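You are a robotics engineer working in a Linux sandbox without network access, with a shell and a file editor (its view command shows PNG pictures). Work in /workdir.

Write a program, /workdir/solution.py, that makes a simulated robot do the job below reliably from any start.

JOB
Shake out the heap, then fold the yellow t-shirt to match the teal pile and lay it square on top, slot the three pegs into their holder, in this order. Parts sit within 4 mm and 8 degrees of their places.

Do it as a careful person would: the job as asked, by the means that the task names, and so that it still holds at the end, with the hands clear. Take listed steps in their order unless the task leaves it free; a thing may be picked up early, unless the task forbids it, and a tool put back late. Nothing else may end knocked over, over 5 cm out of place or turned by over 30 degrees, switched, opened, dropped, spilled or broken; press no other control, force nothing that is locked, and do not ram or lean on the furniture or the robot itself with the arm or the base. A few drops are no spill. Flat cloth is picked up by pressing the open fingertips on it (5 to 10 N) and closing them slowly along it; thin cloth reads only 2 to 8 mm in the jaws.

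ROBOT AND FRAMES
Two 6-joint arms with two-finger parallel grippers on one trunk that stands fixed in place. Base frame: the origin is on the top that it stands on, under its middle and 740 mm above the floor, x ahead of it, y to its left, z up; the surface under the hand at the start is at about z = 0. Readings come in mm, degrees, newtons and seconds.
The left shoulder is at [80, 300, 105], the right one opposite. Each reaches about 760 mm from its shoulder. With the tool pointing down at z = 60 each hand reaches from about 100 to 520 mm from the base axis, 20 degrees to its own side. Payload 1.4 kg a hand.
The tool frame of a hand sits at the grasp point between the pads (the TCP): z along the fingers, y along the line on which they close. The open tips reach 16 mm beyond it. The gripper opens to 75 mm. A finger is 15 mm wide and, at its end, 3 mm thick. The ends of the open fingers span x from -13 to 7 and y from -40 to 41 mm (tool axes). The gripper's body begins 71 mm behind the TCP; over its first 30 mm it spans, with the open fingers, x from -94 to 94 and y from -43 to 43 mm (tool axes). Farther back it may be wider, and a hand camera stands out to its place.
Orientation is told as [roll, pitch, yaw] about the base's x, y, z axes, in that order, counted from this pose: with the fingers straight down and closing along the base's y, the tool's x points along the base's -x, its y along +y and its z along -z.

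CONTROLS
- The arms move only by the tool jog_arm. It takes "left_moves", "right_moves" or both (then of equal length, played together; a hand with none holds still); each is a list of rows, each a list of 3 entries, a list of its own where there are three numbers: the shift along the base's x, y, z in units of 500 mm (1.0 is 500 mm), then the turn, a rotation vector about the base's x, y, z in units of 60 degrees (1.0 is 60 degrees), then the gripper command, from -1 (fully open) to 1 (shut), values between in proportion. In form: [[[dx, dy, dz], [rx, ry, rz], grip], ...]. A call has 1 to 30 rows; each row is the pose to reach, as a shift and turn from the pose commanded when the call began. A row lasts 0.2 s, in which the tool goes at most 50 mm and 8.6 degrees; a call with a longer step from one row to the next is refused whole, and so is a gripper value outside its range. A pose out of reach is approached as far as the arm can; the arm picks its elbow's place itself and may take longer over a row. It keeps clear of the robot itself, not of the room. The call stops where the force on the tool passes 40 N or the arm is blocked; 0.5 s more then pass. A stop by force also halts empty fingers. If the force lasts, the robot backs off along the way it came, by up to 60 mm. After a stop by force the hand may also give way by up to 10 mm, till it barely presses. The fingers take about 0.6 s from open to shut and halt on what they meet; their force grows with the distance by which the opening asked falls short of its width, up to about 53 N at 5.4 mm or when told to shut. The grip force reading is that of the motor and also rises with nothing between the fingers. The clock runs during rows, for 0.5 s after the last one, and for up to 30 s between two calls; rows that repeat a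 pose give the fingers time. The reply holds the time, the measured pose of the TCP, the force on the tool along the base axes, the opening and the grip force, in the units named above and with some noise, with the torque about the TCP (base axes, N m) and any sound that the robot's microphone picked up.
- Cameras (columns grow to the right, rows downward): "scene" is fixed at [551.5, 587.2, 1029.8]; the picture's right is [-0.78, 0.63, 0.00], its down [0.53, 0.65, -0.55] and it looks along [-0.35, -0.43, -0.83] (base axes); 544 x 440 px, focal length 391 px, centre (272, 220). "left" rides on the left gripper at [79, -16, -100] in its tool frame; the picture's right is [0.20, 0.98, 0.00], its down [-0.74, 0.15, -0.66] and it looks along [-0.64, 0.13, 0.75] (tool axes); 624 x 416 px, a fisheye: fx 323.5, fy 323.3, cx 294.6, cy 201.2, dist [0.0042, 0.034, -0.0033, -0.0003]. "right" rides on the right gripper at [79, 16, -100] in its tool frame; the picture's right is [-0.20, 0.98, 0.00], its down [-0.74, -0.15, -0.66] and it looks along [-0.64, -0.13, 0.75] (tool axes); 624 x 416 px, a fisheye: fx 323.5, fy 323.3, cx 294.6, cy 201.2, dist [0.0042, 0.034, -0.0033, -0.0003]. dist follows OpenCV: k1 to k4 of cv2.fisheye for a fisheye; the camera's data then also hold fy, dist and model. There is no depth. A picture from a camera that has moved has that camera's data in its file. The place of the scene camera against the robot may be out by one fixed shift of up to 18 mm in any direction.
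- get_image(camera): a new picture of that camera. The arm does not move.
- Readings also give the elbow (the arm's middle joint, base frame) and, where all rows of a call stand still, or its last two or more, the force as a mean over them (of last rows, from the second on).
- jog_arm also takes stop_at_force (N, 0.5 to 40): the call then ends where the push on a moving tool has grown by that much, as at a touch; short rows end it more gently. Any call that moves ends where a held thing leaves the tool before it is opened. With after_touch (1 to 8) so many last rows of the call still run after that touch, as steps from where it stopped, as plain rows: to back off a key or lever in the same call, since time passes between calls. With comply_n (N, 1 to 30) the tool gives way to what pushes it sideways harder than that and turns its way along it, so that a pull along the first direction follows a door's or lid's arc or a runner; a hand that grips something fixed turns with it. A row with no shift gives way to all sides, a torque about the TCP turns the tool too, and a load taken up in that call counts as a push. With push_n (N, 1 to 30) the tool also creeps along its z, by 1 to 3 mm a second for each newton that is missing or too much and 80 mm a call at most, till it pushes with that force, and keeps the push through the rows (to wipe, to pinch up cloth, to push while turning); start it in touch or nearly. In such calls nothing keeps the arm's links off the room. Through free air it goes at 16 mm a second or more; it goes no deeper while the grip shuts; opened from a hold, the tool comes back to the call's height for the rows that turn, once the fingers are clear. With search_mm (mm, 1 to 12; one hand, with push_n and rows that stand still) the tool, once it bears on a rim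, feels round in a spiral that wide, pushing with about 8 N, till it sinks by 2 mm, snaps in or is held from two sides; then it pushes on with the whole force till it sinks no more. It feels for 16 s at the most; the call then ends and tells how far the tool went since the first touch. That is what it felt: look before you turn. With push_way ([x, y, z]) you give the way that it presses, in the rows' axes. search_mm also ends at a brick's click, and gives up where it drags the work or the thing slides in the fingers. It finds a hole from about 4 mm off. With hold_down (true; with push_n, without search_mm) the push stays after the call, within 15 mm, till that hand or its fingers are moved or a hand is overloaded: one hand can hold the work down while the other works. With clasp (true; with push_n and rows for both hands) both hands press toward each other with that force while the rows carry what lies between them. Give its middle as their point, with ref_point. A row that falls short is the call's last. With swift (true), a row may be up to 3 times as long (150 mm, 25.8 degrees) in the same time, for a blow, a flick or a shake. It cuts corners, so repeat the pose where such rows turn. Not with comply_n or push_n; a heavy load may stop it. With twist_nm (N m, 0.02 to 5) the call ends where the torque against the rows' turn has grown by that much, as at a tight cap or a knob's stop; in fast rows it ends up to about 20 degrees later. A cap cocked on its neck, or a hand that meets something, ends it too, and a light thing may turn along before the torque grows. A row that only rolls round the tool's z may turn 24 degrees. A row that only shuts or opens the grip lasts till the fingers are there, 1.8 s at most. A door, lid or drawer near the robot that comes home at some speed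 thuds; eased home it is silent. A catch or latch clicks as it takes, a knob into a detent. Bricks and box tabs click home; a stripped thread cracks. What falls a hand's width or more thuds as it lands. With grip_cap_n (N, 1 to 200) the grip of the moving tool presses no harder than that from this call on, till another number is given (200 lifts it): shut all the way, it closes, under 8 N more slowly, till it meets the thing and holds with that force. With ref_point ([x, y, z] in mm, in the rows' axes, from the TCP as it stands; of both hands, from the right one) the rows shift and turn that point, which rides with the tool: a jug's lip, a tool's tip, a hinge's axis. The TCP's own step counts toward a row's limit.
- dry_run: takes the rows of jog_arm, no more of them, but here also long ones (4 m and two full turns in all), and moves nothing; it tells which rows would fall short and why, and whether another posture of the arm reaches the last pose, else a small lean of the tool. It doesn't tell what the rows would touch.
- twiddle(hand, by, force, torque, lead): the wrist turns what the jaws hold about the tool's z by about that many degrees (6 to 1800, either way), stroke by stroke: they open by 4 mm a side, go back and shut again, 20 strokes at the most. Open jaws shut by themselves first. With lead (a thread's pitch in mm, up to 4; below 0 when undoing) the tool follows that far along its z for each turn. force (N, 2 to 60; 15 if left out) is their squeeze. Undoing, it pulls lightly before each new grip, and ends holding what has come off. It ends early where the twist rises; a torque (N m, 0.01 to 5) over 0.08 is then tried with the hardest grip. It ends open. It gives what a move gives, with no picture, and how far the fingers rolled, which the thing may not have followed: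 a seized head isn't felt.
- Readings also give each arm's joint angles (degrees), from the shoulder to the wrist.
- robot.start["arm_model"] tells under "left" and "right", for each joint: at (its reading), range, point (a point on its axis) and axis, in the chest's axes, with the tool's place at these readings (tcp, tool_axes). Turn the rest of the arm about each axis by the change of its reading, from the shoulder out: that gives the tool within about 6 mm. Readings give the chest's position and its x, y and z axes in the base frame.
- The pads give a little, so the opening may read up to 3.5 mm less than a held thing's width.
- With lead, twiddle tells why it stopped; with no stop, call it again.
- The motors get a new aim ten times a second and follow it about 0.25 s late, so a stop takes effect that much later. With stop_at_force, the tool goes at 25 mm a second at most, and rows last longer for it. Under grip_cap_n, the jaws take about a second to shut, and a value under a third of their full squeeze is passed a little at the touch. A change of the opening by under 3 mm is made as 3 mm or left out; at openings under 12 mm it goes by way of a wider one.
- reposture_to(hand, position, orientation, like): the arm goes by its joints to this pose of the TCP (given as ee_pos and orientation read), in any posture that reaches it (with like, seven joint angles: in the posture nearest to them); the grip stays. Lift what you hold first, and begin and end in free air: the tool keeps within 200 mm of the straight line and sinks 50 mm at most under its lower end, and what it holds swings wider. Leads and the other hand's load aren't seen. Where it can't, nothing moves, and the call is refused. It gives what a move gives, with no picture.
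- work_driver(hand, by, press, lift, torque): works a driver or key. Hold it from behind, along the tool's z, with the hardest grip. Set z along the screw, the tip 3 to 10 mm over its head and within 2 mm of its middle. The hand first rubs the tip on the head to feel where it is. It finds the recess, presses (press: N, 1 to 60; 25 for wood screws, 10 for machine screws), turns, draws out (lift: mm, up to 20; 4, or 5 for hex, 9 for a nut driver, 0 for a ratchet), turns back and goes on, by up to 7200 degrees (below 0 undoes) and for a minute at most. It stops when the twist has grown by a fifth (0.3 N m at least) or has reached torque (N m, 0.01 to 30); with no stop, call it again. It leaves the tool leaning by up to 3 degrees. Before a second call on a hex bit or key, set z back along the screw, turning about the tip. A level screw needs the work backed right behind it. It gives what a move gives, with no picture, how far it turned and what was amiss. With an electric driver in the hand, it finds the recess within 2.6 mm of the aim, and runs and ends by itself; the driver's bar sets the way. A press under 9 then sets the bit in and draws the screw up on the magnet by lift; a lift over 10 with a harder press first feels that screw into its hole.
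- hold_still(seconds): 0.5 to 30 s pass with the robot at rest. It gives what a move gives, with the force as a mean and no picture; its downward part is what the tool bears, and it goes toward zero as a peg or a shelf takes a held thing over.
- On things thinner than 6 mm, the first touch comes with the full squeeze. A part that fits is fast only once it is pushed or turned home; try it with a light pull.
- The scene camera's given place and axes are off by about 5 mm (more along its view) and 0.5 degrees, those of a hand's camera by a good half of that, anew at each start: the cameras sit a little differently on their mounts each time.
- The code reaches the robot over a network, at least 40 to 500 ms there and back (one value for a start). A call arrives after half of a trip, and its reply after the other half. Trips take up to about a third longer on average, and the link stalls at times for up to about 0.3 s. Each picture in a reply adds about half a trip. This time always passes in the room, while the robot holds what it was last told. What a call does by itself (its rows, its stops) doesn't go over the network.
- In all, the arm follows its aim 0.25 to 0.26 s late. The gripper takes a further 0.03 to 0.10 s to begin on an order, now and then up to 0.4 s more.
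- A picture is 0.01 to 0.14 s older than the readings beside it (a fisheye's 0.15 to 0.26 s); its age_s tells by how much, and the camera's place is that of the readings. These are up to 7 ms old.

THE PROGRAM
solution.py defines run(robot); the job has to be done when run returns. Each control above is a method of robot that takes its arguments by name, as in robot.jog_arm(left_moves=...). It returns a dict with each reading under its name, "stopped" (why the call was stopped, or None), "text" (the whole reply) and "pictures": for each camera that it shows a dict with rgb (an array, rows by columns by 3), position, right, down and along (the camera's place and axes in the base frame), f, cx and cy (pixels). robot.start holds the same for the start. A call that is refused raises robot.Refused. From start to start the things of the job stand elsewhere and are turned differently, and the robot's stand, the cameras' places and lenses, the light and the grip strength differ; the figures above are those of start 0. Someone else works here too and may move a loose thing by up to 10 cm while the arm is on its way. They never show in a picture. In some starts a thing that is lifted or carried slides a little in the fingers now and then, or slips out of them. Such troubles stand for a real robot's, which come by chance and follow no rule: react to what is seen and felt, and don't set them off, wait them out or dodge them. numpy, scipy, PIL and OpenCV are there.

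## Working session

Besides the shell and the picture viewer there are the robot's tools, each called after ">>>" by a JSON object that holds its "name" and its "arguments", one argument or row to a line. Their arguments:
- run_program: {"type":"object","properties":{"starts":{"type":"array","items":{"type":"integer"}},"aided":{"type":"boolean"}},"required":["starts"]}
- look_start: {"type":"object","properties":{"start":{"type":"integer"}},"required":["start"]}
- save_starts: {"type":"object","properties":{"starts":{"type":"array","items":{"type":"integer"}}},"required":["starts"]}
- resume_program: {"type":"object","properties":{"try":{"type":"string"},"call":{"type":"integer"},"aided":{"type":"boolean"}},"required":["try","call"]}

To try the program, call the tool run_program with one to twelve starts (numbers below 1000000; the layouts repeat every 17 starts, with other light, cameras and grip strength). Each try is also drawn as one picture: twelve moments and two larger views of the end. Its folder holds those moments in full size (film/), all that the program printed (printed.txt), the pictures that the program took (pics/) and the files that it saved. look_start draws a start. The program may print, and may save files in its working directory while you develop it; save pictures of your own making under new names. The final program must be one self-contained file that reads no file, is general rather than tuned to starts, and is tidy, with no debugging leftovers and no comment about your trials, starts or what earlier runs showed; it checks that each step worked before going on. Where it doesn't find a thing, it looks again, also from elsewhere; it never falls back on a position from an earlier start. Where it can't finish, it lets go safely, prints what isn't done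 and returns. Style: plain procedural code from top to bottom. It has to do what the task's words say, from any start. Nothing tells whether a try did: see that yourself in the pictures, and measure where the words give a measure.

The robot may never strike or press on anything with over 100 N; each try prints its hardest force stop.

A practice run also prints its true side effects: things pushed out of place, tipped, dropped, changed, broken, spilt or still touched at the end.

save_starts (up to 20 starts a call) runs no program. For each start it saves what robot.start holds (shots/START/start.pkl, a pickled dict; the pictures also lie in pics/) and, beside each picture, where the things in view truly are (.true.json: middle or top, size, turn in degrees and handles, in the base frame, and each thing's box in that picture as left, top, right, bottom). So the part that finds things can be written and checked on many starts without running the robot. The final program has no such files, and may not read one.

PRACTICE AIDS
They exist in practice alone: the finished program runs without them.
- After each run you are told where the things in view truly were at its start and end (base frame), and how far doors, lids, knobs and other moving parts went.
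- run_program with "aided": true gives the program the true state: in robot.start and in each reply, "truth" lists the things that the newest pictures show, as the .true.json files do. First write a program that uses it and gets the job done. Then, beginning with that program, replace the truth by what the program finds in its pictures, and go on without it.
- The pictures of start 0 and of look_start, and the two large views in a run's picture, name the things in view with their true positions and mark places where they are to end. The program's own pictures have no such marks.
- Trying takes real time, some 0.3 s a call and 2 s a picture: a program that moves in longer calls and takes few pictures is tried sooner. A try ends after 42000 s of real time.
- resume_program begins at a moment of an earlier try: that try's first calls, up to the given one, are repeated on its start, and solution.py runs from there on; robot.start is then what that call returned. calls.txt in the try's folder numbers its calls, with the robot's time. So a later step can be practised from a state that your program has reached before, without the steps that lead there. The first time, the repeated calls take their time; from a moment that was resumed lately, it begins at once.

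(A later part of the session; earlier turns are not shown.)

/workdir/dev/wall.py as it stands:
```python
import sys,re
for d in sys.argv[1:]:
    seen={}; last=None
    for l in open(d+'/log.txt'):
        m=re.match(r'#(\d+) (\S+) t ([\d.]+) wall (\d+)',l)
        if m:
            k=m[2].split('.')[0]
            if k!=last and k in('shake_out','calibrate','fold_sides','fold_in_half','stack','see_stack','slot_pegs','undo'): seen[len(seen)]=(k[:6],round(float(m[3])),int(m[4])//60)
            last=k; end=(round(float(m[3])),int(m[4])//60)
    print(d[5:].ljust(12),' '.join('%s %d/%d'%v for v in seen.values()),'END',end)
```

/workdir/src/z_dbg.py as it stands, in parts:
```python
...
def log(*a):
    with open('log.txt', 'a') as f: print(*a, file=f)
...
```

```bash
cd /workdir; for s in 13 15 18 30; do echo == $s; awk '/stack \{/{f=1} f' runs/031_start$s/log.txt | grep -v "TRUTH pile" | cut -c1-210 | head -32; done
```

```text
== 13
  stack {'left': (array([313.,  53.]), array([ 331., -443.]), 5.8), 'right': (array([315., -69.]), array([ 323., -569.]), 4.8)} span 123.0 hang 159 aside 1.0
#158 stack.carry.go t 275.2 wall 4742  
    left [ 187.8 -435.9  217.8] err [  4.   4. -10.] [-101.2, -32.4, 9.8] F [-0.6, 3.5, 0.0] w 5.3
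    right [ 181.  -564.9  215.3] err [ 5.  1. -9.] [-49.0, -30.7, 8.2] F [1.3, -0.1, 1.7] w 4.4
  TRUTH #159 {'centre': [177.0, -499.0, 158.0], 'corners': [[141.0, -404.0, 89.0], [87.0, -562.0, 106.0], [233.0, -558.0, 228.0], [229.0, -425.0, 224.0]], 'top_z': 244.0, 'own_corners': [[136.0, -548.0, 67.0], 
#162 stack.carry.go t 280.0 wall 4973  
    left [ 330.  -434.7   75.4] err [-1. -2.  4.] [-88.9, -4.1, 20.0] F [-2.7, 6.1, 0.6] w 5.3
    right [ 321.  -563.1   70.8] err [-2. -4.  4.] [11.2, -8.5, -1.5] F [-3.7, 3.7, -1.8] w 4.4
  TRUTH #163 {'centre': [276.0, -498.0, 67.0], 'corners': [[360.0, -405.0, 78.0], [184.0, -403.0, 68.0], [189.0, -605.0, 50.0], [370.0, -562.0, 73.0]], 'top_z': 95.0, 'own_corners': [[175.0, -549.0, 57.0], [183
#165 stack.let_go.go t 282.9 wall 5075  
    left [ 316.1 -390.4  143.3] err [ 1.  0. -1.] [-89.3, -3.3, 19.6] F [2.3, -1.5, -2.3] w 23.3
#167 stack.let_go.go t 285.5 wall 5145  
    right [ 324.1 -609.2  131.4] err [-1.  0. -1.] [2.2, -16.7, -2.6] F [2.2, -3.7, 0.6] w 22.4
  fly [-40, -28, -28, -20, -20]
#168 stack.out_of_the_way.fly t 287.7 wall 5150  
    left [329.6 150.8 150. ] err [-0.  1. -0.] [0.1, -13.5, 1.4] F [1.7, -0.8, 0.8] w 23.3
  fly [-40, -28, -28, -20, -20]
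#169 see_stack.park.fly t 290.2 wall 5158  
    left [145.3 534.  148.9] err [-0. -1. -1.] [1.4, -13.7, 70.9] F [1.2, 1.5, 1.4] w 23.3
    right [-100.7 -490.7  147.4] err [ 0.  1. -3.] [3.0, -15.7, -131.4] F [-0.7, -0.3, -0.6] w 22.4
  TRUTH #170 {'centre': [276.0, -498.0, 65.0], 'corners': [[365.0, -404.0, 70.0], [181.0, -402.0, 66.0], [189.0, -603.0, 44.0], [370.0, -576.0, 78.0]], 'top_z': 90.0, 'own_corners': [[175.0, -550.0, 57.0], [182
  fly [-40, -28, -28, -20, -20]
#171 see_stack.sharpened.look_down t 292.6 wall 5164  
    right [ 248.2 -503.8  253.4] err [ 1. -0.  1.] [10.3, 35.2, -173.3] F [0.0, 0.4, -2.3] w 75.0
#172 see_stack.sharpened.look_down t 293.5 wall 5167  
    right [ 248.3 -503.6  253.4] err [ 0.  0. -0.] [10.3, 35.2, -173.3] F [-0.3, -0.2, -0.6] w 75.0
#174 see_stack.sharpened.look_down t 295.0 wall 5173  
    right [ 247.5 -504.5  252.7] err [ 0. -1.  0.] [9.8, 35.7, -173.9] F [0.7, 1.5, -1.6] w 75.0
#175 see_stack.sharpened.look_down t 296.0 wall 5175  
    right [ 247.5 -504.5  252.8] err [ 0. -0.  0.] [9.8, 35.7, -173.9] F [0.7, 1.6, -2.3] w 75.0
  sides [(-102, 102), (-98, 100), (-94, 98), (-100, 94), (-94, 88), (-90, 90), (-90, 90)]
  STACK near/far -117.0 99.0 right/left -102.0 102.0 turn 0.0 216.0 204.0 fill 0.87
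== 15
  stack {'left': (array([273.,  61.]), array([ 334., -426.]), 5.5), 'right': (array([273., -51.]), array([ 337., -542.]), 8.8)} span 112.0 hang 140 aside 0.0
#157 stack.carry.go t 248.6 wall 4890  ['left hand out of reach, approached as far as the arm can: row 25 (row 25: the arm would meet the other arm; short by 14.0 mm and 3.0 degrees)']
    left [ 214.5 -408.2  198.9] err [  8.  15. -10.] [-96.4, -33.4, 5.5] F [-2.6, 6.1, -0.6] w 5.1
    right [ 209.5 -534.4  197.2] err [ 0.  4. -8.] [-11.3, -26.9, 1.0] F [0.6, 1.1, 1.8] w 4.8
#158 stack.carry.go t 249.4 wall 4932  ['left hand out of reach, approached as far as the arm can: row 1 (row 1: the arm would meet the other arm; short by 20.0 mm and 6.0 degrees)']
    left [ 214.5 -408.2  199. ] err [  8.  15. -10.] [-96.4, -33.3, 5.5] F [-0.7, 3.9, 0.1] w 5.1
    right [ 211.  -537.5  204.8] err [ 2.  1. -0.] [-11.3, -26.5, 1.3] F [-1.4, 2.7, -2.9] w 4.8
#159 stack.carry.go t 250.3 wall 4974  ['left hand out of reach, approached as far as the arm can: row 1 (row 1: the arm would meet the other arm; short by 19.0 mm and 6.0 degrees)']
    left [ 214.5 -408.2  199. ] err [  8.  15. -10.] [-96.4, -33.4, 5.5] F [-1.8, 3.1, -0.4] w 5.1
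    right [ 209.1 -538.1  205.6] err [-0.  1.  1.] [-11.6, -25.8, 1.8] F [-0.6, 4.1, -3.9] w 4.8
  TRUTH #160 {'centre': [187.0, -484.0, 174.0], 'corners': [[146.0, -389.0, 92.0], [98.0, -551.0, 118.0], [247.0, -554.0, 238.0], [257.0, -396.0, 196.0]], 'top_z': 247.0, 'own_corners': [[129.0, -504.0, 91.0], 
#163 stack.carry.go t 251.9 wall 5051  ['left hand out of reach, approached as far as the arm can: row 1 (row 1: the arm would meet the other arm; short by 7.0 mm and 1.0 degrees)']
    left [ 214.3 -408.7  198.2] err [-120.   18.  127.] [-96.4, -33.3, 5.5] F [-1.4, 3.5, -0.3] w 5.1
    right [ 208.4 -539.5  197.5] err [-129.    2.  130.] [-4.1, -26.1, 0.7] F [-0.6, 5.3, -2.3] w 4.8
#164 stack.carry.go t 253.0 wall 5086  ['left hand out of reach, approached as far as the arm can: row 1 (row 1: the arm would meet the other arm; short by 21.0 mm and 4.0 degrees)']
    left [ 214.3 -408.8  198. ] err [-120.   17.  127.] [-96.4, -33.3, 5.5] F [-2.1, 5.4, -0.6] w 5.1
    right [ 212.9 -538.7  178.8] err [-124.    3.  112.] [3.7, -25.2, -0.7] F [1.2, 0.8, 1.3] w 4.8
#165 stack.carry.go t 253.8 wall 5116  ['left hand out of reach, approached as far as the arm can: row 1 (row 1: the arm would meet the other arm; short by 9.0 mm and 2.0 degrees)']
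    left [ 217.7 -412.6  192. ] err [-117.   14.  121.] [-94.3, -32.8, 4.6] F [-2.4, 6.8, -1.4] w 5.1
    right [ 221.5 -540.8  170.3] err [-116.    1.  103.] [5.5, -26.0, -0.1] F [-0.3, 1.0, 0.7] w 4.8
#166 stack.carry.go t 256.5 wall 5237  
    left [ 333.6 -426.5   72.4] err [-1. -0.  1.] [-89.0, -6.1, 16.7] F [-4.6, 8.7, 1.2] w 5.1
    right [ 339.5 -548.    68.3] err [ 2. -6.  1.] [13.6, -5.0, 2.1] F [0.3, -1.7, 2.7] w 4.8
  TRUTH #167 {'centre': [295.0, -498.0, 66.0], 'corners': [[372.0, -402.0, 61.0], [191.0, -407.0, 58.0], [200.0, -585.0, 63.0], [386.0, -566.0, 76.0]], 'top_z': 95.0, 'own_corners': [[193.0, -519.0, 60.0], [185
#169 stack.let_go.go t 258.9 wall 5316  
    left [ 322.2 -381.   139.1] err [ 2.  1. -2.] [-89.1, -5.6, 16.6] F [2.4, -4.7, -1.4] w 23.1
#171 stack.let_go.go t 261.2 wall 5368  
    right [ 341.6 -594.1  129.7] err [ 3.  1. -1.] [2.9, -13.0, 1.3] F [-1.1, 1.0, -2.3] w 22.8
  fly [-40, -28, -28, -20, -20]
#172 stack.out_of_the_way.fly t 263.4 wall 5375  
    left [334.3 145.2 157.8] err [ 4. -5.  8.] [1.4, -14.9, -2.4] F [-2.9, 1.9, -3.1] w 23.1
  fly [-40, -28, -28, -20, -20]
== 18
  stack {'left': (array([259.,  51.]), array([ 322., -422.]), 4.8), 'right': (array([248., -51.]), array([ 335., -527.]), 6.1)} span 103.0 hang 159 aside 2.0
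#158 stack.carry.go t 247.8 wall 4732  
    left [ 171.8 -438.2  235.8] err [ 7.  2. -2.] [-118.3, -69.6, 28.6] F [-0.3, 7.0, -1.6] w 4.0
    right [ 181.9 -544.6  226.4] err [ 5.  1. -7.] [-31.5, -39.0, 1.6] F [1.1, 1.9, -2.6] w 5.9
#159 stack.carry.go t 248.7 wall 4773  
    left [ 171.8 -438.2  235.8] err [ 7.  2. -2.] [-118.3, -69.6, 28.6] F [0.8, 6.2, -0.2] w 4.0
    right [ 181.9 -544.7  226.5] err [ 5.  1. -7.] [-31.5, -39.0, 1.6] F [-0.7, 1.0, -2.6] w 5.9
  TRUTH #160 {'centre': [165.0, -500.0, 199.0], 'corners': [[207.0, -418.0, 249.0], [131.0, -424.0, 134.0], [101.0, -598.0, 110.0], [212.0, -557.0, 266.0]], 'top_z': 281.0, 'own_corners': [[102.0, -553.0, 95.0]
#163 stack.carry.go t 253.7 wall 5020  
    left [ 316.1 -424.1   72.3] err [-6. -2.  1.] [-86.0, -6.5, 13.3] F [-4.9, 9.1, 2.6] w 3.8
    right [ 333.2 -530.5   71.7] err [-2. -3.  5.] [13.5, -4.1, 8.0] F [-3.8, 2.8, -0.2] w 5.7
  TRUTH #164 {'centre': [286.0, -490.0, 67.0], 'corners': [[349.0, -397.0, 61.0], [139.0, -447.0, 41.0], [180.0, -606.0, 57.0], [383.0, -544.0, 81.0]], 'top_z': 99.0, 'own_corners': [[169.0, -559.0, 57.0], [148
#166 stack.let_go.go t 256.4 wall 5145  
    left [ 305.9 -378.5  135.5] err [ 1.  0. -6.] [-85.7, -5.8, 13.1] F [2.3, -4.5, -2.1] w 21.8
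#168 stack.let_go.go t 258.8 wall 5207  
    right [ 329.7 -578.   131.6] err [ 1. -1. -2.] [1.8, -9.9, 7.6] F [-0.6, 3.0, -1.9] w 23.7
  fly [-40, -28, -28, -20, -20]
#169 stack.out_of_the_way.fly t 261.0 wall 5213  
    left [332.9 150.  150.6] err [3. 0. 1.] [0.1, -13.6, -3.1] F [2.7, -1.9, 2.1] w 21.8
  fly [-40, -28, -28, -20, -20]
#170 see_stack.park.fly t 263.1 wall 5219  
    left [141.9 541.6 152.8] err [-4.  7.  3.] [1.5, -13.9, 66.3] F [0.1, 1.9, 0.4] w 21.8
    right [ 145.  -533.   154.2] err [-1.  2.  4.] [-0.9, -11.2, -71.7] F [0.2, -0.5, 1.0] w 23.7
  TRUTH #171 {'centre': [286.0, -492.0, 65.0], 'corners': [[353.0, -398.0, 63.0], [139.0, -448.0, 41.0], [179.0, -606.0, 53.0], [391.0, -547.0, 67.0]], 'top_z': 92.0, 'own_corners': [[170.0, -560.0, 58.0], [148
  fly [-40, -28, -28, -20, -20]
#172 see_stack.sharpened.look_down t 265.7 wall 5226  
    right [ 265.  -494.8  250.9] err [-2. -3. -2.] [6.3, 30.9, -177.3] F [-0.9, 1.2, -1.9] w 75.0
#173 see_stack.sharpened.look_down t 266.6 wall 5228  
    right [ 265.  -494.6  250.9] err [-0.  0.  0.] [6.2, 30.9, -177.3] F [-2.2, 0.6, -1.6] w 75.0
#175 see_stack.sharpened.look_down t 268.0 wall 5234  
    right [ 266.9 -491.2  251. ] err [ 0.  0. -1.] [6.1, 31.1, -177.2] F [-0.5, -1.1, 1.1] w 75.0
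#176 see_stack.sharpened.look_down t 268.9 wall 5236  
== 30
  stack {'left': (array([237.,  36.]), array([ 302., -442.]), 8.2), 'right': (array([233., -78.]), array([ 294., -560.]), 9.0)} span 115.0 hang 137 aside 1.0
#158 stack.carry.go t 221.6 wall 4404  
    left [ 186.6 -435.5  191.7] err [ 1.  3. -9.] [-97.4, -11.9, 2.9] F [-2.8, 4.5, 0.6] w 4.7
    right [ 179.5 -554.8  189.8] err [ 2.  2. -7.] [-51.7, -20.1, 9.6] F [0.7, -0.7, 1.2] w 4.7
  TRUTH #159 {'centre': [195.0, -502.0, 166.0], 'corners': [[135.0, -417.0, 137.0], [117.0, -570.0, 170.0], [264.0, -557.0, 219.0], [260.0, -427.0, 174.0]], 'top_z': 223.0, 'own_corners': [[140.0, -556.0, 79.0]
#162 stack.carry.go t 225.0 wall 4701  
    left [ 301.9 -443.9   79.4] err [-0. -2.  8.] [-89.8, -2.3, 16.7] F [1.3, -3.6, 0.5] w 4.7
    right [ 292.2 -566.7   70.9] err [-2. -7.  4.] [10.3, -5.3, -0.5] F [-0.5, 2.1, 0.1] w 4.7
  TRUTH #163 {'centre': [294.0, -504.0, 68.0], 'corners': [[364.0, -423.0, 75.0], [178.0, -420.0, 60.0], [182.0, -591.0, 50.0], [381.0, -577.0, 62.0]], 'top_z': 94.0, 'own_corners': [[167.0, -551.0, 53.0], [170
#165 stack.let_go.go t 227.2 wall 4875  
    left [ 291.6 -396.9  141.2] err [ 2.  2. -7.] [-88.8, -1.6, 16.7] F [2.7, -4.8, -0.6] w 22.6
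#167 stack.let_go.go t 229.3 wall 4965  
    right [ 297.3 -608.6  129.8] err [ 3.  5. -3.] [-0.7, -12.1, -0.8] F [3.1, -2.9, 2.2] w 22.6
  fly [-40, -28, -28, -20, -20]
#168 stack.out_of_the_way.fly t 231.7 wall 4973  
    left [327.  149.7 151.7] err [-3. -0.  2.] [-1.0, -14.5, 1.9] F [3.2, -2.3, 1.6] w 22.6
  fly [-40, -28, -28, -20, -20]
#169 see_stack.park.fly t 233.9 wall 4980  
    left [148.7 533.7 153. ] err [ 3. -1.  3.] [1.7, -13.7, 71.1] F [1.2, 1.9, 0.6] w 22.6
    right [  17.9 -546.1  152.3] err [1. 0. 2.] [1.4, -15.2, -100.9] F [-0.2, -2.3, 1.0] w 22.6
  TRUTH #170 {'centre': [293.0, -505.0, 67.0], 'corners': [[363.0, -423.0, 66.0], [178.0, -419.0, 60.0], [182.0, -591.0, 49.0], [384.0, -577.0, 58.0]], 'top_z': 94.0, 'own_corners': [[167.0, -550.0, 53.0], [169
  fly [-40, -28, -28, -20, -20]
#171 see_stack.sharpened.look_down t 236.0 wall 4988  
    right [ 241.6 -506.4  249.6] err [-3. -1. -3.] [10.1, 34.5, -173.7] F [-0.4, 0.0, -0.5] w 74.9
#172 see_stack.sharpened.look_down t 236.7 wall 4990  
    right [ 241.6 -506.3  249.6] err [-0.  0. -0.] [10.1, 34.5, -173.7] F [-1.1, -0.7, 0.1] w 74.9
#174 see_stack.sharpened.look_down t 237.9 wall 4997  
    right [ 244.5 -507.1  253.5] err [ 0. -1.  1.] [10.4, 34.8, -173.2] F [0.3, -0.7, 0.6] w 74.9
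#175 see_stack.sharpened.look_down t 238.6 wall 5000  
    right [ 244.6 -507.1  253.5] err [ 0. -0. -0.] [10.4, 34.8, -173.2] F [-1.0, -0.5, -0.7] w 74.9
  sides [(-103, 79), (-101, 89), (-91, 89), (-97, 77), (-95, 81), (-95, 83), (-97, 77)]
  STACK near/far -116.0 110.0 right/left -103.0 89.0 turn 2.0 226.0 191.0 fill 0.82
```

```bash
cd /workdir; python - <<'E'
import glob,re
out=[]
for f in glob.glob('runs/0[23]*/log.txt'):
    last=0
    for l in open(f):
        m=re.match(r'#(\d+) (\S+) t ([\d.]+) wall (\d+)',l)
        if m:
            w=int(m[4]); out.append((w-last,f[5:-8],m[2])); last=w
print(sorted(out)[::-1][:14])
E
tail -5 runs/031_start21/log.txt | cut -c1-200; tail -4 runs/031_start21/calls.txt | cut -c1-200; grep -h "edges" runs/031*/log.txt | cut -c1-100 | paste - - - | sed 's/  */ /g'; ls runs/029* runs/030* | grep -i undo | head; grep -l undo runs/*/log.txt
```

```text
[(557, '031_start30', 'fold_in_half.fold.carry'), (546, '031_start18', 'stack.carry.go'), (505, '023_start18', 'stack.carry.go'), (498, '021_start0', 'shake_out.lay_crosswise.carry'), (491, '031_start13', 'stack.carry.go'), (489, '031_start1', 'stack.carry.go'), (488, '031_start25', 'stack.carry.go'), (483, '021_start5', 'shake_out.lay_crosswise.carry'), (473, '021_start2', 'shake_out.lay_crosswise.carry'), (471, '031_start8', 'stack.carry.go'), (470, '023_start21', 'stack.carry.go'), (463, '031_start4', 'fold_in_half.fold.carry'), (461, '023_start13', 'stack.carry.go'), (460, '021_start3', 'shake_out.lay_crosswise.carry')]
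#161 stack.take.pinch t 219.3 wall 3911  
    right [ 254.  -107.8    8.9] err [-1. -0.  1.] [15.9, -3.6, -1.6] F [0.8, -1.6, 10.4] w 44.0
#162 stack.take.pinch t 221.9 wall 4041  
    right [253.6 -84.6   9.4] err [-2.  2.  6.] [17.1, -2.6, -1.5] F [-1.0, -4.6, 10.4] w 5.3
  stack {'left': (array([260.,  31.]), array([ 277., -410.]), 8.3), 'right': (array([254., -85.]), array([ 286., -530.]), 5.3)} span 116.0 hang 122 aside 4.0
160 218.1 s get_image
161 219.3 s jog_arm
162 221.9 s jog_arm
163 221.9 s get_image
 edges left [78, 79, 82, 80, 79, 76, 76]	 edges right [90, 89, 88, 81, 80, 86, 82]	 edges left [64, 69, 76, 78, 75, 74, 72]
 edges left [72, 76, 78, 81, 82, 84, 84]	 edges right [97, 98, 95, 91, 89, 93, 94]	 edges left [72, 75, 79, 82, 83, 84, 83]
 edges left [91, 89, 86, 84, 81, 80, 78]	 edges right [87, 86, 87, 82, 81, 82, 89]	 edges left [81, 82, 83, 82, 81, 80, 77]
 edges left [86, 88, 87, 84, 82, 81, 80]	 edges right [94, 91, 90, 88, 87, 90, 94]	 edges left [77, 81, 84, 86, 85, 86, 86]
 edges left [79, 81, 82, 81, 76, 74, 71]	 edges right [91, 88, 88, 81, 76, 73, 70]	 edges left [71, 74, 77, 79, 78, 79, 78]
 edges left [80, 83, 87, 87, 84, 89, 87]	 edges right [86, 86, 85, 81, 80, 80, 68]	 edges left [80, 82, 87, 87, 84, 86, 85]
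 edges left [91, 91, 90, 86, 85, 83, 84]	 edges right [86, 82, 81, 77, 72, 73, 75]	 edges left [74, 76, 81, 86, 90, 92, 94]
 edges left [78, 81, 81, 82, 80, 79, 78]	 edges right [98, 95, 97, 86, 82, 87, 90]	 edges left [62, 67, 72, 74, 75, 77, 76]
 edges left [89, 90, 88, 84, 82, 81, 79]	 edges right [89, 91, 96, 88, 86, 91, 93]	 edges left [83, 84, 84, 82, 81, 79, 77]
 edges left [88, 93, 93, 82, 80, 78, 76]	 edges right [90, 93, 87, 81, 80, 86, 82]	 edges left [75, 78, 79, 79, 77, 76, 73]
 edges left [81, 81, 83, 83, 81, 80, 80]	 edges right [97, 97, 93, 87, 80, 79, 80]	 edges left [75, 77, 81, 83, 85, 86, 87]
 edges left [96, 95, 93, 90, 86, 82, 79]	 edges right [85, 85, 88, 80, 74, 81, 80]	 edges left [83, 87, 88, 88, 88, 87, 87]
runs/026_start0/log.txt
runs/026_start1/log.txt
runs/026_start12/log.txt
runs/026_start14/log.txt
runs/026_start2/log.txt
runs/026_start3/log.txt
runs/026_start4/log.txt
runs/026_start5/log.txt
runs/026_start6/log.txt
runs/026_start7/log.txt
runs/026_start8/log.txt
runs/026_start9/log.txt
```

```bash
cd /workdir; cat src/job26.py | head -24; python dev/wall.py runs/026_*; for s in 0 1 2 3 4 5 6 7 8 9 12 14; do echo "== $s $(awk '/undo/{f=1} f' runs/026_start$s/log.txt | grep -h "SETBACK\|STOP\|  hem\|MISS\|TRUTH pile" | cut -c1-70 | tr '\n' '|' | sed 's/  */ /g' | cut -c1-330)"; done
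```

```text
def job():
    state['pile'] = see_pile()[0]
    choose_lane(state['pile'])
    try:
        hem, along = shake_out()
        calibrate(hem, along); V['pics'] = V['pics2']
        points, along = fold_sides(hem, along, V['width'])
        points, packet = fold_in_half(points, along, V['length'])
        see_stack(*stack(points, packet))
    except Setback as e:
        log('STOPPED', e); print('STOPPED', e); look('scene'); put_down(); park()
    V['pics'] = 0
    if V['undo']:
        undo(); V['tries'] = 2; V['pegs'] = 0
        shake_out()
    if V['pegs']: slot_pegs()
    park(); look('scene')
def run(robot):
    begin(robot); V.update(VAR[which(robot)]); log(V)
    try: job()
    except Setback as e: log('STOPPED', e); print('STOPPED', e); park(); look('scene')
    finally: dump()
DEF = dict(trace=0, pics=0, pics2=0, pegs=1, tries=8, hemx=152, lenient=1, undo=0, udepth=22,
    views=((30, 110, 190, -70), (30, -110, 210, 70), (380, 110, 190, 70), (380, -110, 190, -70), (200, 0, 330, 0), (60, 0, 230, 0)),
026_start0   shake_ 10/0 calibr 118/34 fold_s 164/36 fold_i 225/57 stack 257/70 see_st 302/85 slot_p 308/86 END (418, 93)
026_start1   shake_ 12/0 calibr 90/22 fold_s 148/25 fold_i 221/44 stack 256/59 see_st 300/77 undo 307/78 shake_ 335/88 END (399, 100)
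026_start12  shake_ 11/0 calibr 90/24 fold_s 139/26 fold_i 204/43 stack 228/57 see_st 264/73 slot_p 270/73 END (391, 81)
026_start14  shake_ 12/0 calibr 125/37 fold_s 177/40 fold_i 243/62 stack 275/72 see_st 315/89 slot_p 321/89 END (448, 97)
026_start2   shake_ 13/0 slot_p 288/88 END (479, 100)
026_start3   shake_ 10/0 calibr 100/30 fold_s 146/32 fold_i 207/52 stack 230/60 see_st 269/79 slot_p 275/79 END (381, 86)
026_start4   shake_ 10/0 calibr 74/19 fold_s 123/22 fold_i 184/39 stack 213/53 see_st 251/73 slot_p 256/73 END (364, 81)
026_start5   shake_ 11/0 calibr 106/32 fold_s 156/34 fold_i 220/55 stack 242/62 see_st 282/82 slot_p 288/83 END (424, 93)
026_start6   shake_ 11/0 calibr 108/30 fold_s 159/33 fold_i 225/55 stack 248/63 see_st 290/89 slot_p 296/90 END (590, 113)
026_start7   shake_ 9/0 calibr 104/33 fold_s 148/35 fold_i 214/60 slot_p 260/79 END (379, 88)
026_start8   shake_ 10/0 calibr 74/20 fold_s 117/23 fold_i 186/46 stack 208/56 see_st 244/74 slot_p 249/75 END (374, 84)
026_start9   shake_ 11/0 slot_p 69/4 END (223, 15)
== 0  TRUTH pile [282.0, -361.0, 39.0] 92.0| TRUTH pile [282.0, -361.0, 39.0] 92.0| hem [345. 251.] 44.0 49.7 fit 0.59 width 273.0 length 151.0| TRUTH pile [282.0, -361.0, 39.0] 92.0| TRUTH pile [282.0, -361.0, 39.0] 92.0| hem [266. 41.] 4.0 3.5 fit 1.05 width 323.0 length 329.0| TRUTH pile [282.0, -361.0, 39.0] 92.0| hem [312. -3.] 
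== 1  TRUTH pile [275.0, -494.0, 39.0] 96.0| TRUTH pile [275.0, -494.0, 39.0] 96.0| hem [386. 210.] -152.0 -148.2 fit 0.58 width 287.0 length 152.0| TRUTH pile [275.0, -494.0, 39.0] 96.0| hem [311. 21.] 0.0 -1.9 fit 1.05 width 322.0 length 280.0| TRUTH pile [275.0, -494.0, 39.0] 96.0| hem [171. 0.] -4.0 -3.3 fit 1.05 width 324.0 leng
== 2  TRUTH pile [284.0, -519.0, 39.0] 90.0| hem [442. 238.] 176.0 179.4 fit 0.66 width 288.0 length 195.0|MISS ['right']| hem [375. 116.] -32.0 -31.8 fit 0.85 width 350.0 length 289.0| hem [433. 100.] -36.0 -33.6 fit 0.83 width 349.0 length 277.0| hem [245. 29.] -4.0 -3.2 fit 1.05 width 310.0 length 300.0| hem [330. 47.] 92.0 92.9 f
== 3  TRUTH pile [282.0, -498.0, 39.0] 91.0| TRUTH pile [282.0, -498.0, 39.0] 91.0| hem [279. 140.] 52.0 51.8 fit 0.74 width 280.0 length 166.0| TRUTH pile [282.0, -498.0, 39.0] 91.0| hem [271. -37.] 4.0 4.3 fit 1.05 width 318.0 length 311.0| TRUTH pile [282.0, -498.0, 39.0] 91.0| hem [306. 19.] 84.0 86.8 fit 1.01 width 327.0 length 
== 4  TRUTH pile [277.0, -469.0, 39.0] 95.0| TRUTH pile [277.0, -469.0, 39.0] 95.0| hem [384. 277.] -156.0 -156.3 fit 0.86 width 289.0 length 168.0| TRUTH pile [277.0, -469.0, 39.0] 95.0| hem [266. 81.] -8.0 -6.2 fit 1.05 width 325.0 length 310.0| TRUTH pile [277.0, -469.0, 39.0] 95.0| hem [141. 15.] 0.0 1.0 fit 1.05 width 334.0 leng
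== 5  TRUTH pile [282.0, -486.0, 39.0] 89.0| TRUTH pile [282.0, -486.0, 39.0] 89.0| hem [360. 111.] 48.0 51.3 fit 0.6 width 277.0 length 155.0| TRUTH pile [282.0, -486.0, 39.0] 89.0| hem [299. -12.] 0.0 2.5 fit 1.04 width 320.0 length 252.0| TRUTH pile [282.0, -486.0, 39.0] 89.0| hem [325. 12.] 84.0 86.0 fit 1.02 width 312.0 length 2
== 6  TRUTH pile [287.0, -481.0, 39.0] 87.0| TRUTH pile [287.0, -481.0, 39.0] 87.0| hem [348. 124.] 44.0 50.1 fit 0.63 width 279.0 length 153.0| TRUTH pile [287.0, -481.0, 39.0] 87.0| hem [296. -32.] 4.0 6.4 fit 1.05 width 322.0 length 307.0| TRUTH pile [287.0, -481.0, 39.0] 87.0| hem [313. 11.] 92.0 94.7 fit 1.04 width 329.0 length 
== 7  TRUTH pile [281.0, -501.0, 39.0] 88.0| TRUTH pile [281.0, -501.0, 39.0] 88.0| hem [345. 96.] 56.0 62.3 fit 0.6 width 278.0 length 175.0|MISS ['right']| TRUTH pile [281.0, -501.0, 39.0] 88.0| hem [275. -47.] 4.0 5.9 fit 1.05 width 323.0 length 310.0| TRUTH pile [281.0, -501.0, 39.0] 88.0| hem [304. 10.] 88.0 89.1 fit 1.03 width 
== 8  TRUTH pile [284.0, -476.0, 39.0] 95.0| TRUTH pile [284.0, -476.0, 39.0] 95.0| hem [408. 202.] -156.0 -160.6 fit 0.59 width 279.0 length 161.0| TRUTH pile [284.0, -476.0, 39.0] 95.0| hem [268. 61.] -4.0 -3.3 fit 1.05 width 322.0 length 316.0| TRUTH pile [284.0, -476.0, 39.0] 95.0| hem [154. 37.] -4.0 -3.0 fit 1.05 width 334.0 le
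== 9  TRUTH pile [278.0, -443.0, 39.0] 88.0| TRUTH pile [278.0, -443.0, 39.0] 88.0| hem [373. 299.] -156.0 -158.2 fit 0.81 width 351.0 length 170.0|SETBACK the cloth is not where it was seen| TRUTH pile [278.0, -443.0, 39.0] 88.0| hem [374. 299.] -156.0 -158.1 fit 0.8 width 351.0 length 170.0|SETBACK the cloth is not where it was see
== 12  TRUTH pile [280.0, -321.0, 39.0] 92.0| TRUTH pile [280.0, -321.0, 39.0] 92.0| hem [361. 413.] -136.0 -137.4 fit 0.9 width 295.0 length 159.0| TRUTH pile [280.0, -321.0, 39.0] 92.0| TRUTH pile [280.0, -321.0, 39.0] 92.0| hem [243. 94.] 0.0 2.5 fit 1.05 width 320.0 length 318.0| TRUTH pile [280.0, -321.0, 39.0] 92.0| hem [146. 34
== 14  TRUTH pile [279.0, -366.0, 39.0] 93.0| TRUTH pile [279.0, -366.0, 39.0] 93.0| hem [287. 320.] 48.0 44.6 fit 0.59 width 285.0 length 163.0| TRUTH pile [279.0, -366.0, 39.0] 93.0| TRUTH pile [279.0, -366.0, 39.0] 93.0| hem [274. 32.] 8.0 5.6 fit 1.05 width 312.0 length 325.0| TRUTH pile [279.0, -366.0, 39.0] 93.0| hem [309. 26.] 
```

```bash
cd /workdir; ls runs | grep "^02[789]\|^030" | tr '\n' ' '; python dev/wall.py runs/028_* runs/029_* runs/030_*; diff <(cat old/src_026/{a_arm,b_see,c_cloth}.py) <(cat src/{a_arm,b_see,c_cloth}.py) | head -120; grep -h "SETBACK" runs/028*/log.txt runs/031*/log.txt | sort | uniq -c; awk '/undo/{f=1} f&&/^#|hem|MISS|SETB|TRUTH #/' runs/026_start1/log.txt | awk '/#[0-9]+ undo/{f=1} f' | cut -c1-170 | head -50
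```

```text
027_start6 028_start1 028_start12 028_start13 028_start14 028_start15 028_start16 028_start2 028_start21 028_start4 028_start7 028_start8 028_start9 029_start4 030_start1 028_start1   shake_ 8/0 calibr 98/25 fold_s 157/28 fold_i 232/47 stack 259/55 see_st 317/82 END (324, 82)
028_start12  shake_ 8/0 calibr 93/28 fold_s 142/31 fold_i 208/50 stack 247/66 see_st 316/97 END (322, 97)
028_start13  shake_ 10/0 calibr 82/20 fold_s 136/23 fold_i 207/39 stack 238/47 see_st 284/71 END (290, 72)
028_start14  shake_ 8/0 calibr 237/72 fold_s 288/74 fold_i 357/90 stack 396/97 see_st 466/121 END (472, 121)
028_start15  shake_ 8/0 calibr 83/23 fold_s 130/25 fold_i 196/41 stack 220/49 see_st 273/75 END (278, 76)
028_start16  shake_ 7/0 calibr 71/19 fold_s 116/21 fold_i 176/37 stack 206/48 see_st 246/69 END (251, 69)
028_start2   shake_ 10/0 calibr 114/36 fold_s 168/39 fold_i 242/59 stack 271/67 see_st 328/92 END (334, 92)
028_start21  shake_ 7/0 calibr 67/18 fold_s 109/20 fold_i 166/35 stack 195/47 see_st 233/67 END (238, 67)
028_start4   shake_ 7/0 calibr 74/19 fold_s 120/21 fold_i 180/37 stack 203/44 see_st 252/74 END (257, 75)
028_start7   shake_ 7/0 calibr 104/30 fold_s 147/32 fold_i 205/49 stack 231/56 see_st 289/86 END (297, 87)
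028_start8   shake_ 8/0 calibr 73/18 fold_s 117/20 fold_i 181/37 stack 212/48 see_st 260/70 END (265, 70)
028_start9   shake_ 7/0 calibr 103/27 fold_s 150/29 fold_i 229/53 stack 257/60 see_st 300/78 END (306, 78)
427c427
<                    ((2, 10, 5), (-35, 15, 12), (-75, 22, 28)) for x in (-width, width) for y in (-2, thickness)]
---
>                    ((2, 10, 5), (-35, 15, 12), (-75, 22, 28)) for x in (-width, width) for y in (-4, thickness)]
436c436
<     cells = np.rint(((points - centre[:2]) @ np.column_stack([along, left_of(along)]) + half) / step).astype(int)
---
>     cells = np.int32(np.floor(((points - centre[:2]) @ np.column_stack([along, left_of(along)]) + half) / step + 0.51))
531,532c531,532
< def sharpened(points, colour, hand, z):
<     """A footprint from the scene camera, corrected wherever a hand's camera sees it from above; and that picture."""
---
> def sharpened(points, colour, z, rolls=(0,)):
>     """A footprint from the scene camera, corrected wherever the right hand's camera sees it from above."""
534,538c534,540
<     picture, places = look_down(hand, at(centre, z), 330), grid(centre, 280, 2)
<     rough = raster(points, centre, 280, 2)
<     close = colour(top_view(picture, places, z), 2) & morph(rough, cv2.MORPH_DILATE, 41)
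<     found = pieces(np.where(in_view(picture, hand, places, z), close, rough), places)
<     if not found or len(found[0]) < 0.7 * len(points):
---
>     places, mask = grid(centre, 280, 2), raster(points, centre, 280, 2)
>     near = morph(mask, cv2.MORPH_DILATE, 41)
>     for roll in rolls:
>         picture = look_down("right", at(centre, z), 330, roll)
>         mask = np.where(in_view(picture, "right", places, z), colour(top_view(picture, places, z), 2) & near, mask)
>     found = pieces(mask, places)
>     if not found or len(found[0]) < 0.6 * len(points):
540c542
<     return found[0], picture
---
>     return found[0]
#167 undo.park.fly t 306.8 wall 4697  
  TRUTH #168 ('peg h', [500.0, -392.0, 8.0], 86.0, 0) ('red p', [501.0, -587.0, 17.0], 93.0, 0) ('red p', [498.0, -540.0, 17.0], 93.0, 0) ('red p', [496.0, -493.0, 17.0],
  TRUTH #168 {'centre': [291.0, -489.0, 66.0], 'corners': [[386.0, -403.0, 67.0], [173.0, -404.0, 61.0], [214.0, -623.0, 46.0], [398.0, -548.0, 77.0]], 'top_z': 94.0, 'ow
#169 undo.take.pinch t 311.0 wall 4710  
  TRUTH #170 ('peg h', [500.0, -392.0, 8.0], 86.0, 0) ('red p', [501.0, -587.0, 17.0], 93.0, 0) ('red p', [498.0, -540.0, 17.0], 93.0, 0) ('red p', [496.0, -493.0, 17.0],
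#171 undo.take.pinch t 312.9 wall 4733  
#172 undo.take.pinch t 315.8 wall 4859  
#173 undo.draw_out.park t 317.3 wall 4928  
#174 undo.draw_out.go t 323.6 wall 5087  
#175 undo.draw_out t 325.5 wall 5125  
#176 undo.draw_out.go t 330.7 wall 5222  
#177 undo.draw_out.let_go t 333.0 wall 5286  
#178 shake_out.see_shirt.park t 335.3 wall 5292  
  TRUTH #179 {'centre': [337.0, -7.0, 16.0], 'corners': [[324.0, 134.0, 9.0], [218.0, -130.0, 7.0], [344.0, -144.0, 25.0], [464.0, 156.0, 5.0]], 'top_z': 48.0, 'own_corne
  hem [415. -22.] 156.0 156.6 fit 0.92 width 351.0 length 205.0
#180 shake_out.take_heap.take t 339.8 wall 5304  
#183 shake_out.take_heap.take t 342.3 wall 5320  
#184 shake_out.take_heap.take t 345.1 wall 5372  
#185 shake_out.shake_and_lay.carry t 349.3 wall 5444  
#186 shake_out.shake_and_lay.carry t 350.5 wall 5461  
#187 shake_out.shake_and_lay.carry t 352.1 wall 5482  
#188 shake_out.shake_and_lay.carry t 353.6 wall 5504  
#189 shake_out.shake_and_lay.carry t 354.7 wall 5543  
#190 shake_out.shake_and_lay t 356.8 wall 5585  
#191 shake_out.shake_and_lay.carry t 358.7 wall 5629  
#192 shake_out.shake_and_lay.carry t 362.2 wall 5675  
#193 shake_out.shake_and_lay.let_go t 364.6 wall 5706  
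#194 shake_out.see_shirt.park t 368.0 wall 5713  
  TRUTH #195 {'centre': [483.0, -42.0, 6.0], 'corners': [[583.0, 216.0, 12.0], [311.0, 114.0, 8.0], [336.0, -219.0, 6.0], [562.0, -245.0, 12.0]], 'top_z': 36.0, 'own_corn
  hem [446. 169.] -68.0 -69.7 fit 0.89 width 295.0 length 443.0
#196 shake_out.take_heap.take t 372.5 wall 5725  
#199 shake_out.take_heap.take t 374.9 wall 5736  
#200 shake_out.take_heap.take t 377.8 wall 5777  
#201 shake_out.shake_and_lay.carry t 381.2 wall 5826  
#202 shake_out.shake_and_lay.carry t 382.6 wall 5844  
#203 shake_out.shake_and_lay.carry t 383.7 wall 5857  
#204 shake_out.shake_and_lay.carry t 385.4 wall 5876  
#205 shake_out.shake_and_lay t 387.4 wall 5899  
#206 shake_out.shake_and_lay.carry t 389.6 wall 5926  
#207 shake_out.shake_and_lay.carry t 393.2 wall 5977  
#208 shake_out.shake_and_lay.let_go t 395.5 wall 6019  
#209 park.fly.go t 399.0 wall 6029  
  TRUTH #210 {'centre': [380.0, -11.0, 9.0], 'corners': [[294.0, 215.0, 2.0], [194.0, -78.0, 8.0], [523.0, -188.0, 14.0], [546.0, 177.0, 13.0]], 'top_z': 48.0, 'own_corneTraceback (most recent call last):
  File "/workdir/dev/wall.py", line 4, in <module>
    for l in open(d+'/log.txt'):
             ~~~~^^^^^^^^^^^^^^
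FileNotFoundError: [Errno 2] No such file or directory: 'runs/029_start4/log.txt'
```

```bash
cd /workdir; for d in runs/031_* runs/028_*; do echo "${d:5} $(awk '/^#[0-9]+ fold_in_half.take.pinch/{f=1;next} /^#/{f=0} f&&/ w /{printf "%s=%s ", substr($1,1,1), $NF} /MISS/{printf "MISS "} /half aside/{exit}' $d/log.txt | sed 's/[lr]=4[0-9].[0-9] //g; s/[lr]=5[0-9].[0-9] //g')"; done; cat dev/pk.py; python dev/pk.py /tmp/p.jpg runs/031_start{13,15,16,18,25,32,33,21,30}
```

```text
031_start1 l=2.3 r=1.7 MISS r=3.5 
031_start13 l=3.1 r=0.0 MISS r=2.7 
031_start15 l=2.8 r=1.9 MISS r=3.9 
031_start16 l=3.0 r=2.4 
031_start18 MISS l=3.1 r=2.7 
031_start21 l=2.5 r=1.8 MISS r=2.8 
031_start25 l=0.9 r=1.8 MISS l=2.8 r=3.5 
031_start30 l=2.7 r=2.7 
031_start32 l=2.9 r=0.0 MISS r=1.0 MISS r=7.4 
031_start33 l=2.6 r=3.4 
031_start4 l=2.9 r=2.9 
031_start8 MISS l=2.2 r=3.2 
028_start1 MISS l=2.9 r=2.3 
028_start12 l=3.1 r=1.6 MISS r=3.1 
028_start13 l=2.9 r=3.1 
028_start14 MISS MISS MISS l=0.0 r=2.6 MISS l=3.1 
028_start15 MISS l=2.8 r=2.3 
028_start16 l=3.0 r=1.9 MISS r=3.5 
028_start2 l=6.1 r=2.8 
028_start21 l=3.6 r=2.0 MISS r=2.2 
028_start4 l=2.6 r=2.6 
028_start7 MISS l=2.7 r=2.3 
028_start8 l=1.8 r=2.9 MISS l=4.0 
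028_start9 MISS MISS l=3.2 r=2.9 
# pk.py out runs... : strip after both side folds, packet on the table
import sys; sys.path.insert(0,'/workdir/dev')
from sh2 import *
rows=[]
for d in sys.argv[2:]:
    L=load(d); row=[]
    S=[e for e in L if re.search('fold_sides.sharpened',e[0])]
    E=[e for e in L if re.search('fold_in_half.sharpened',e[0])]
    if not E: continue
    for e,z,half,st in ((S[-1],10,(235,130),1.6),(E[-2],20,(147,130),1.0),):
        t,c,r,p=e; y=[k for k in r['truth'] if 'yellow' in k['name']][0]
        im=tv(p,np.array(y['centre'][:2],float),half,st,z)
        im=cv2.resize(im,(im.shape[1],295))
        row.append(label(im,'%s #%d'%(d.split('start')[-1],r['n'])))
    rows.append(np.hstack(row))
rows=[rows[i:i+4] for i in range(0,len(rows),4)]
cv2.imwrite(sys.argv[1],tile(rows),[1,90])
```

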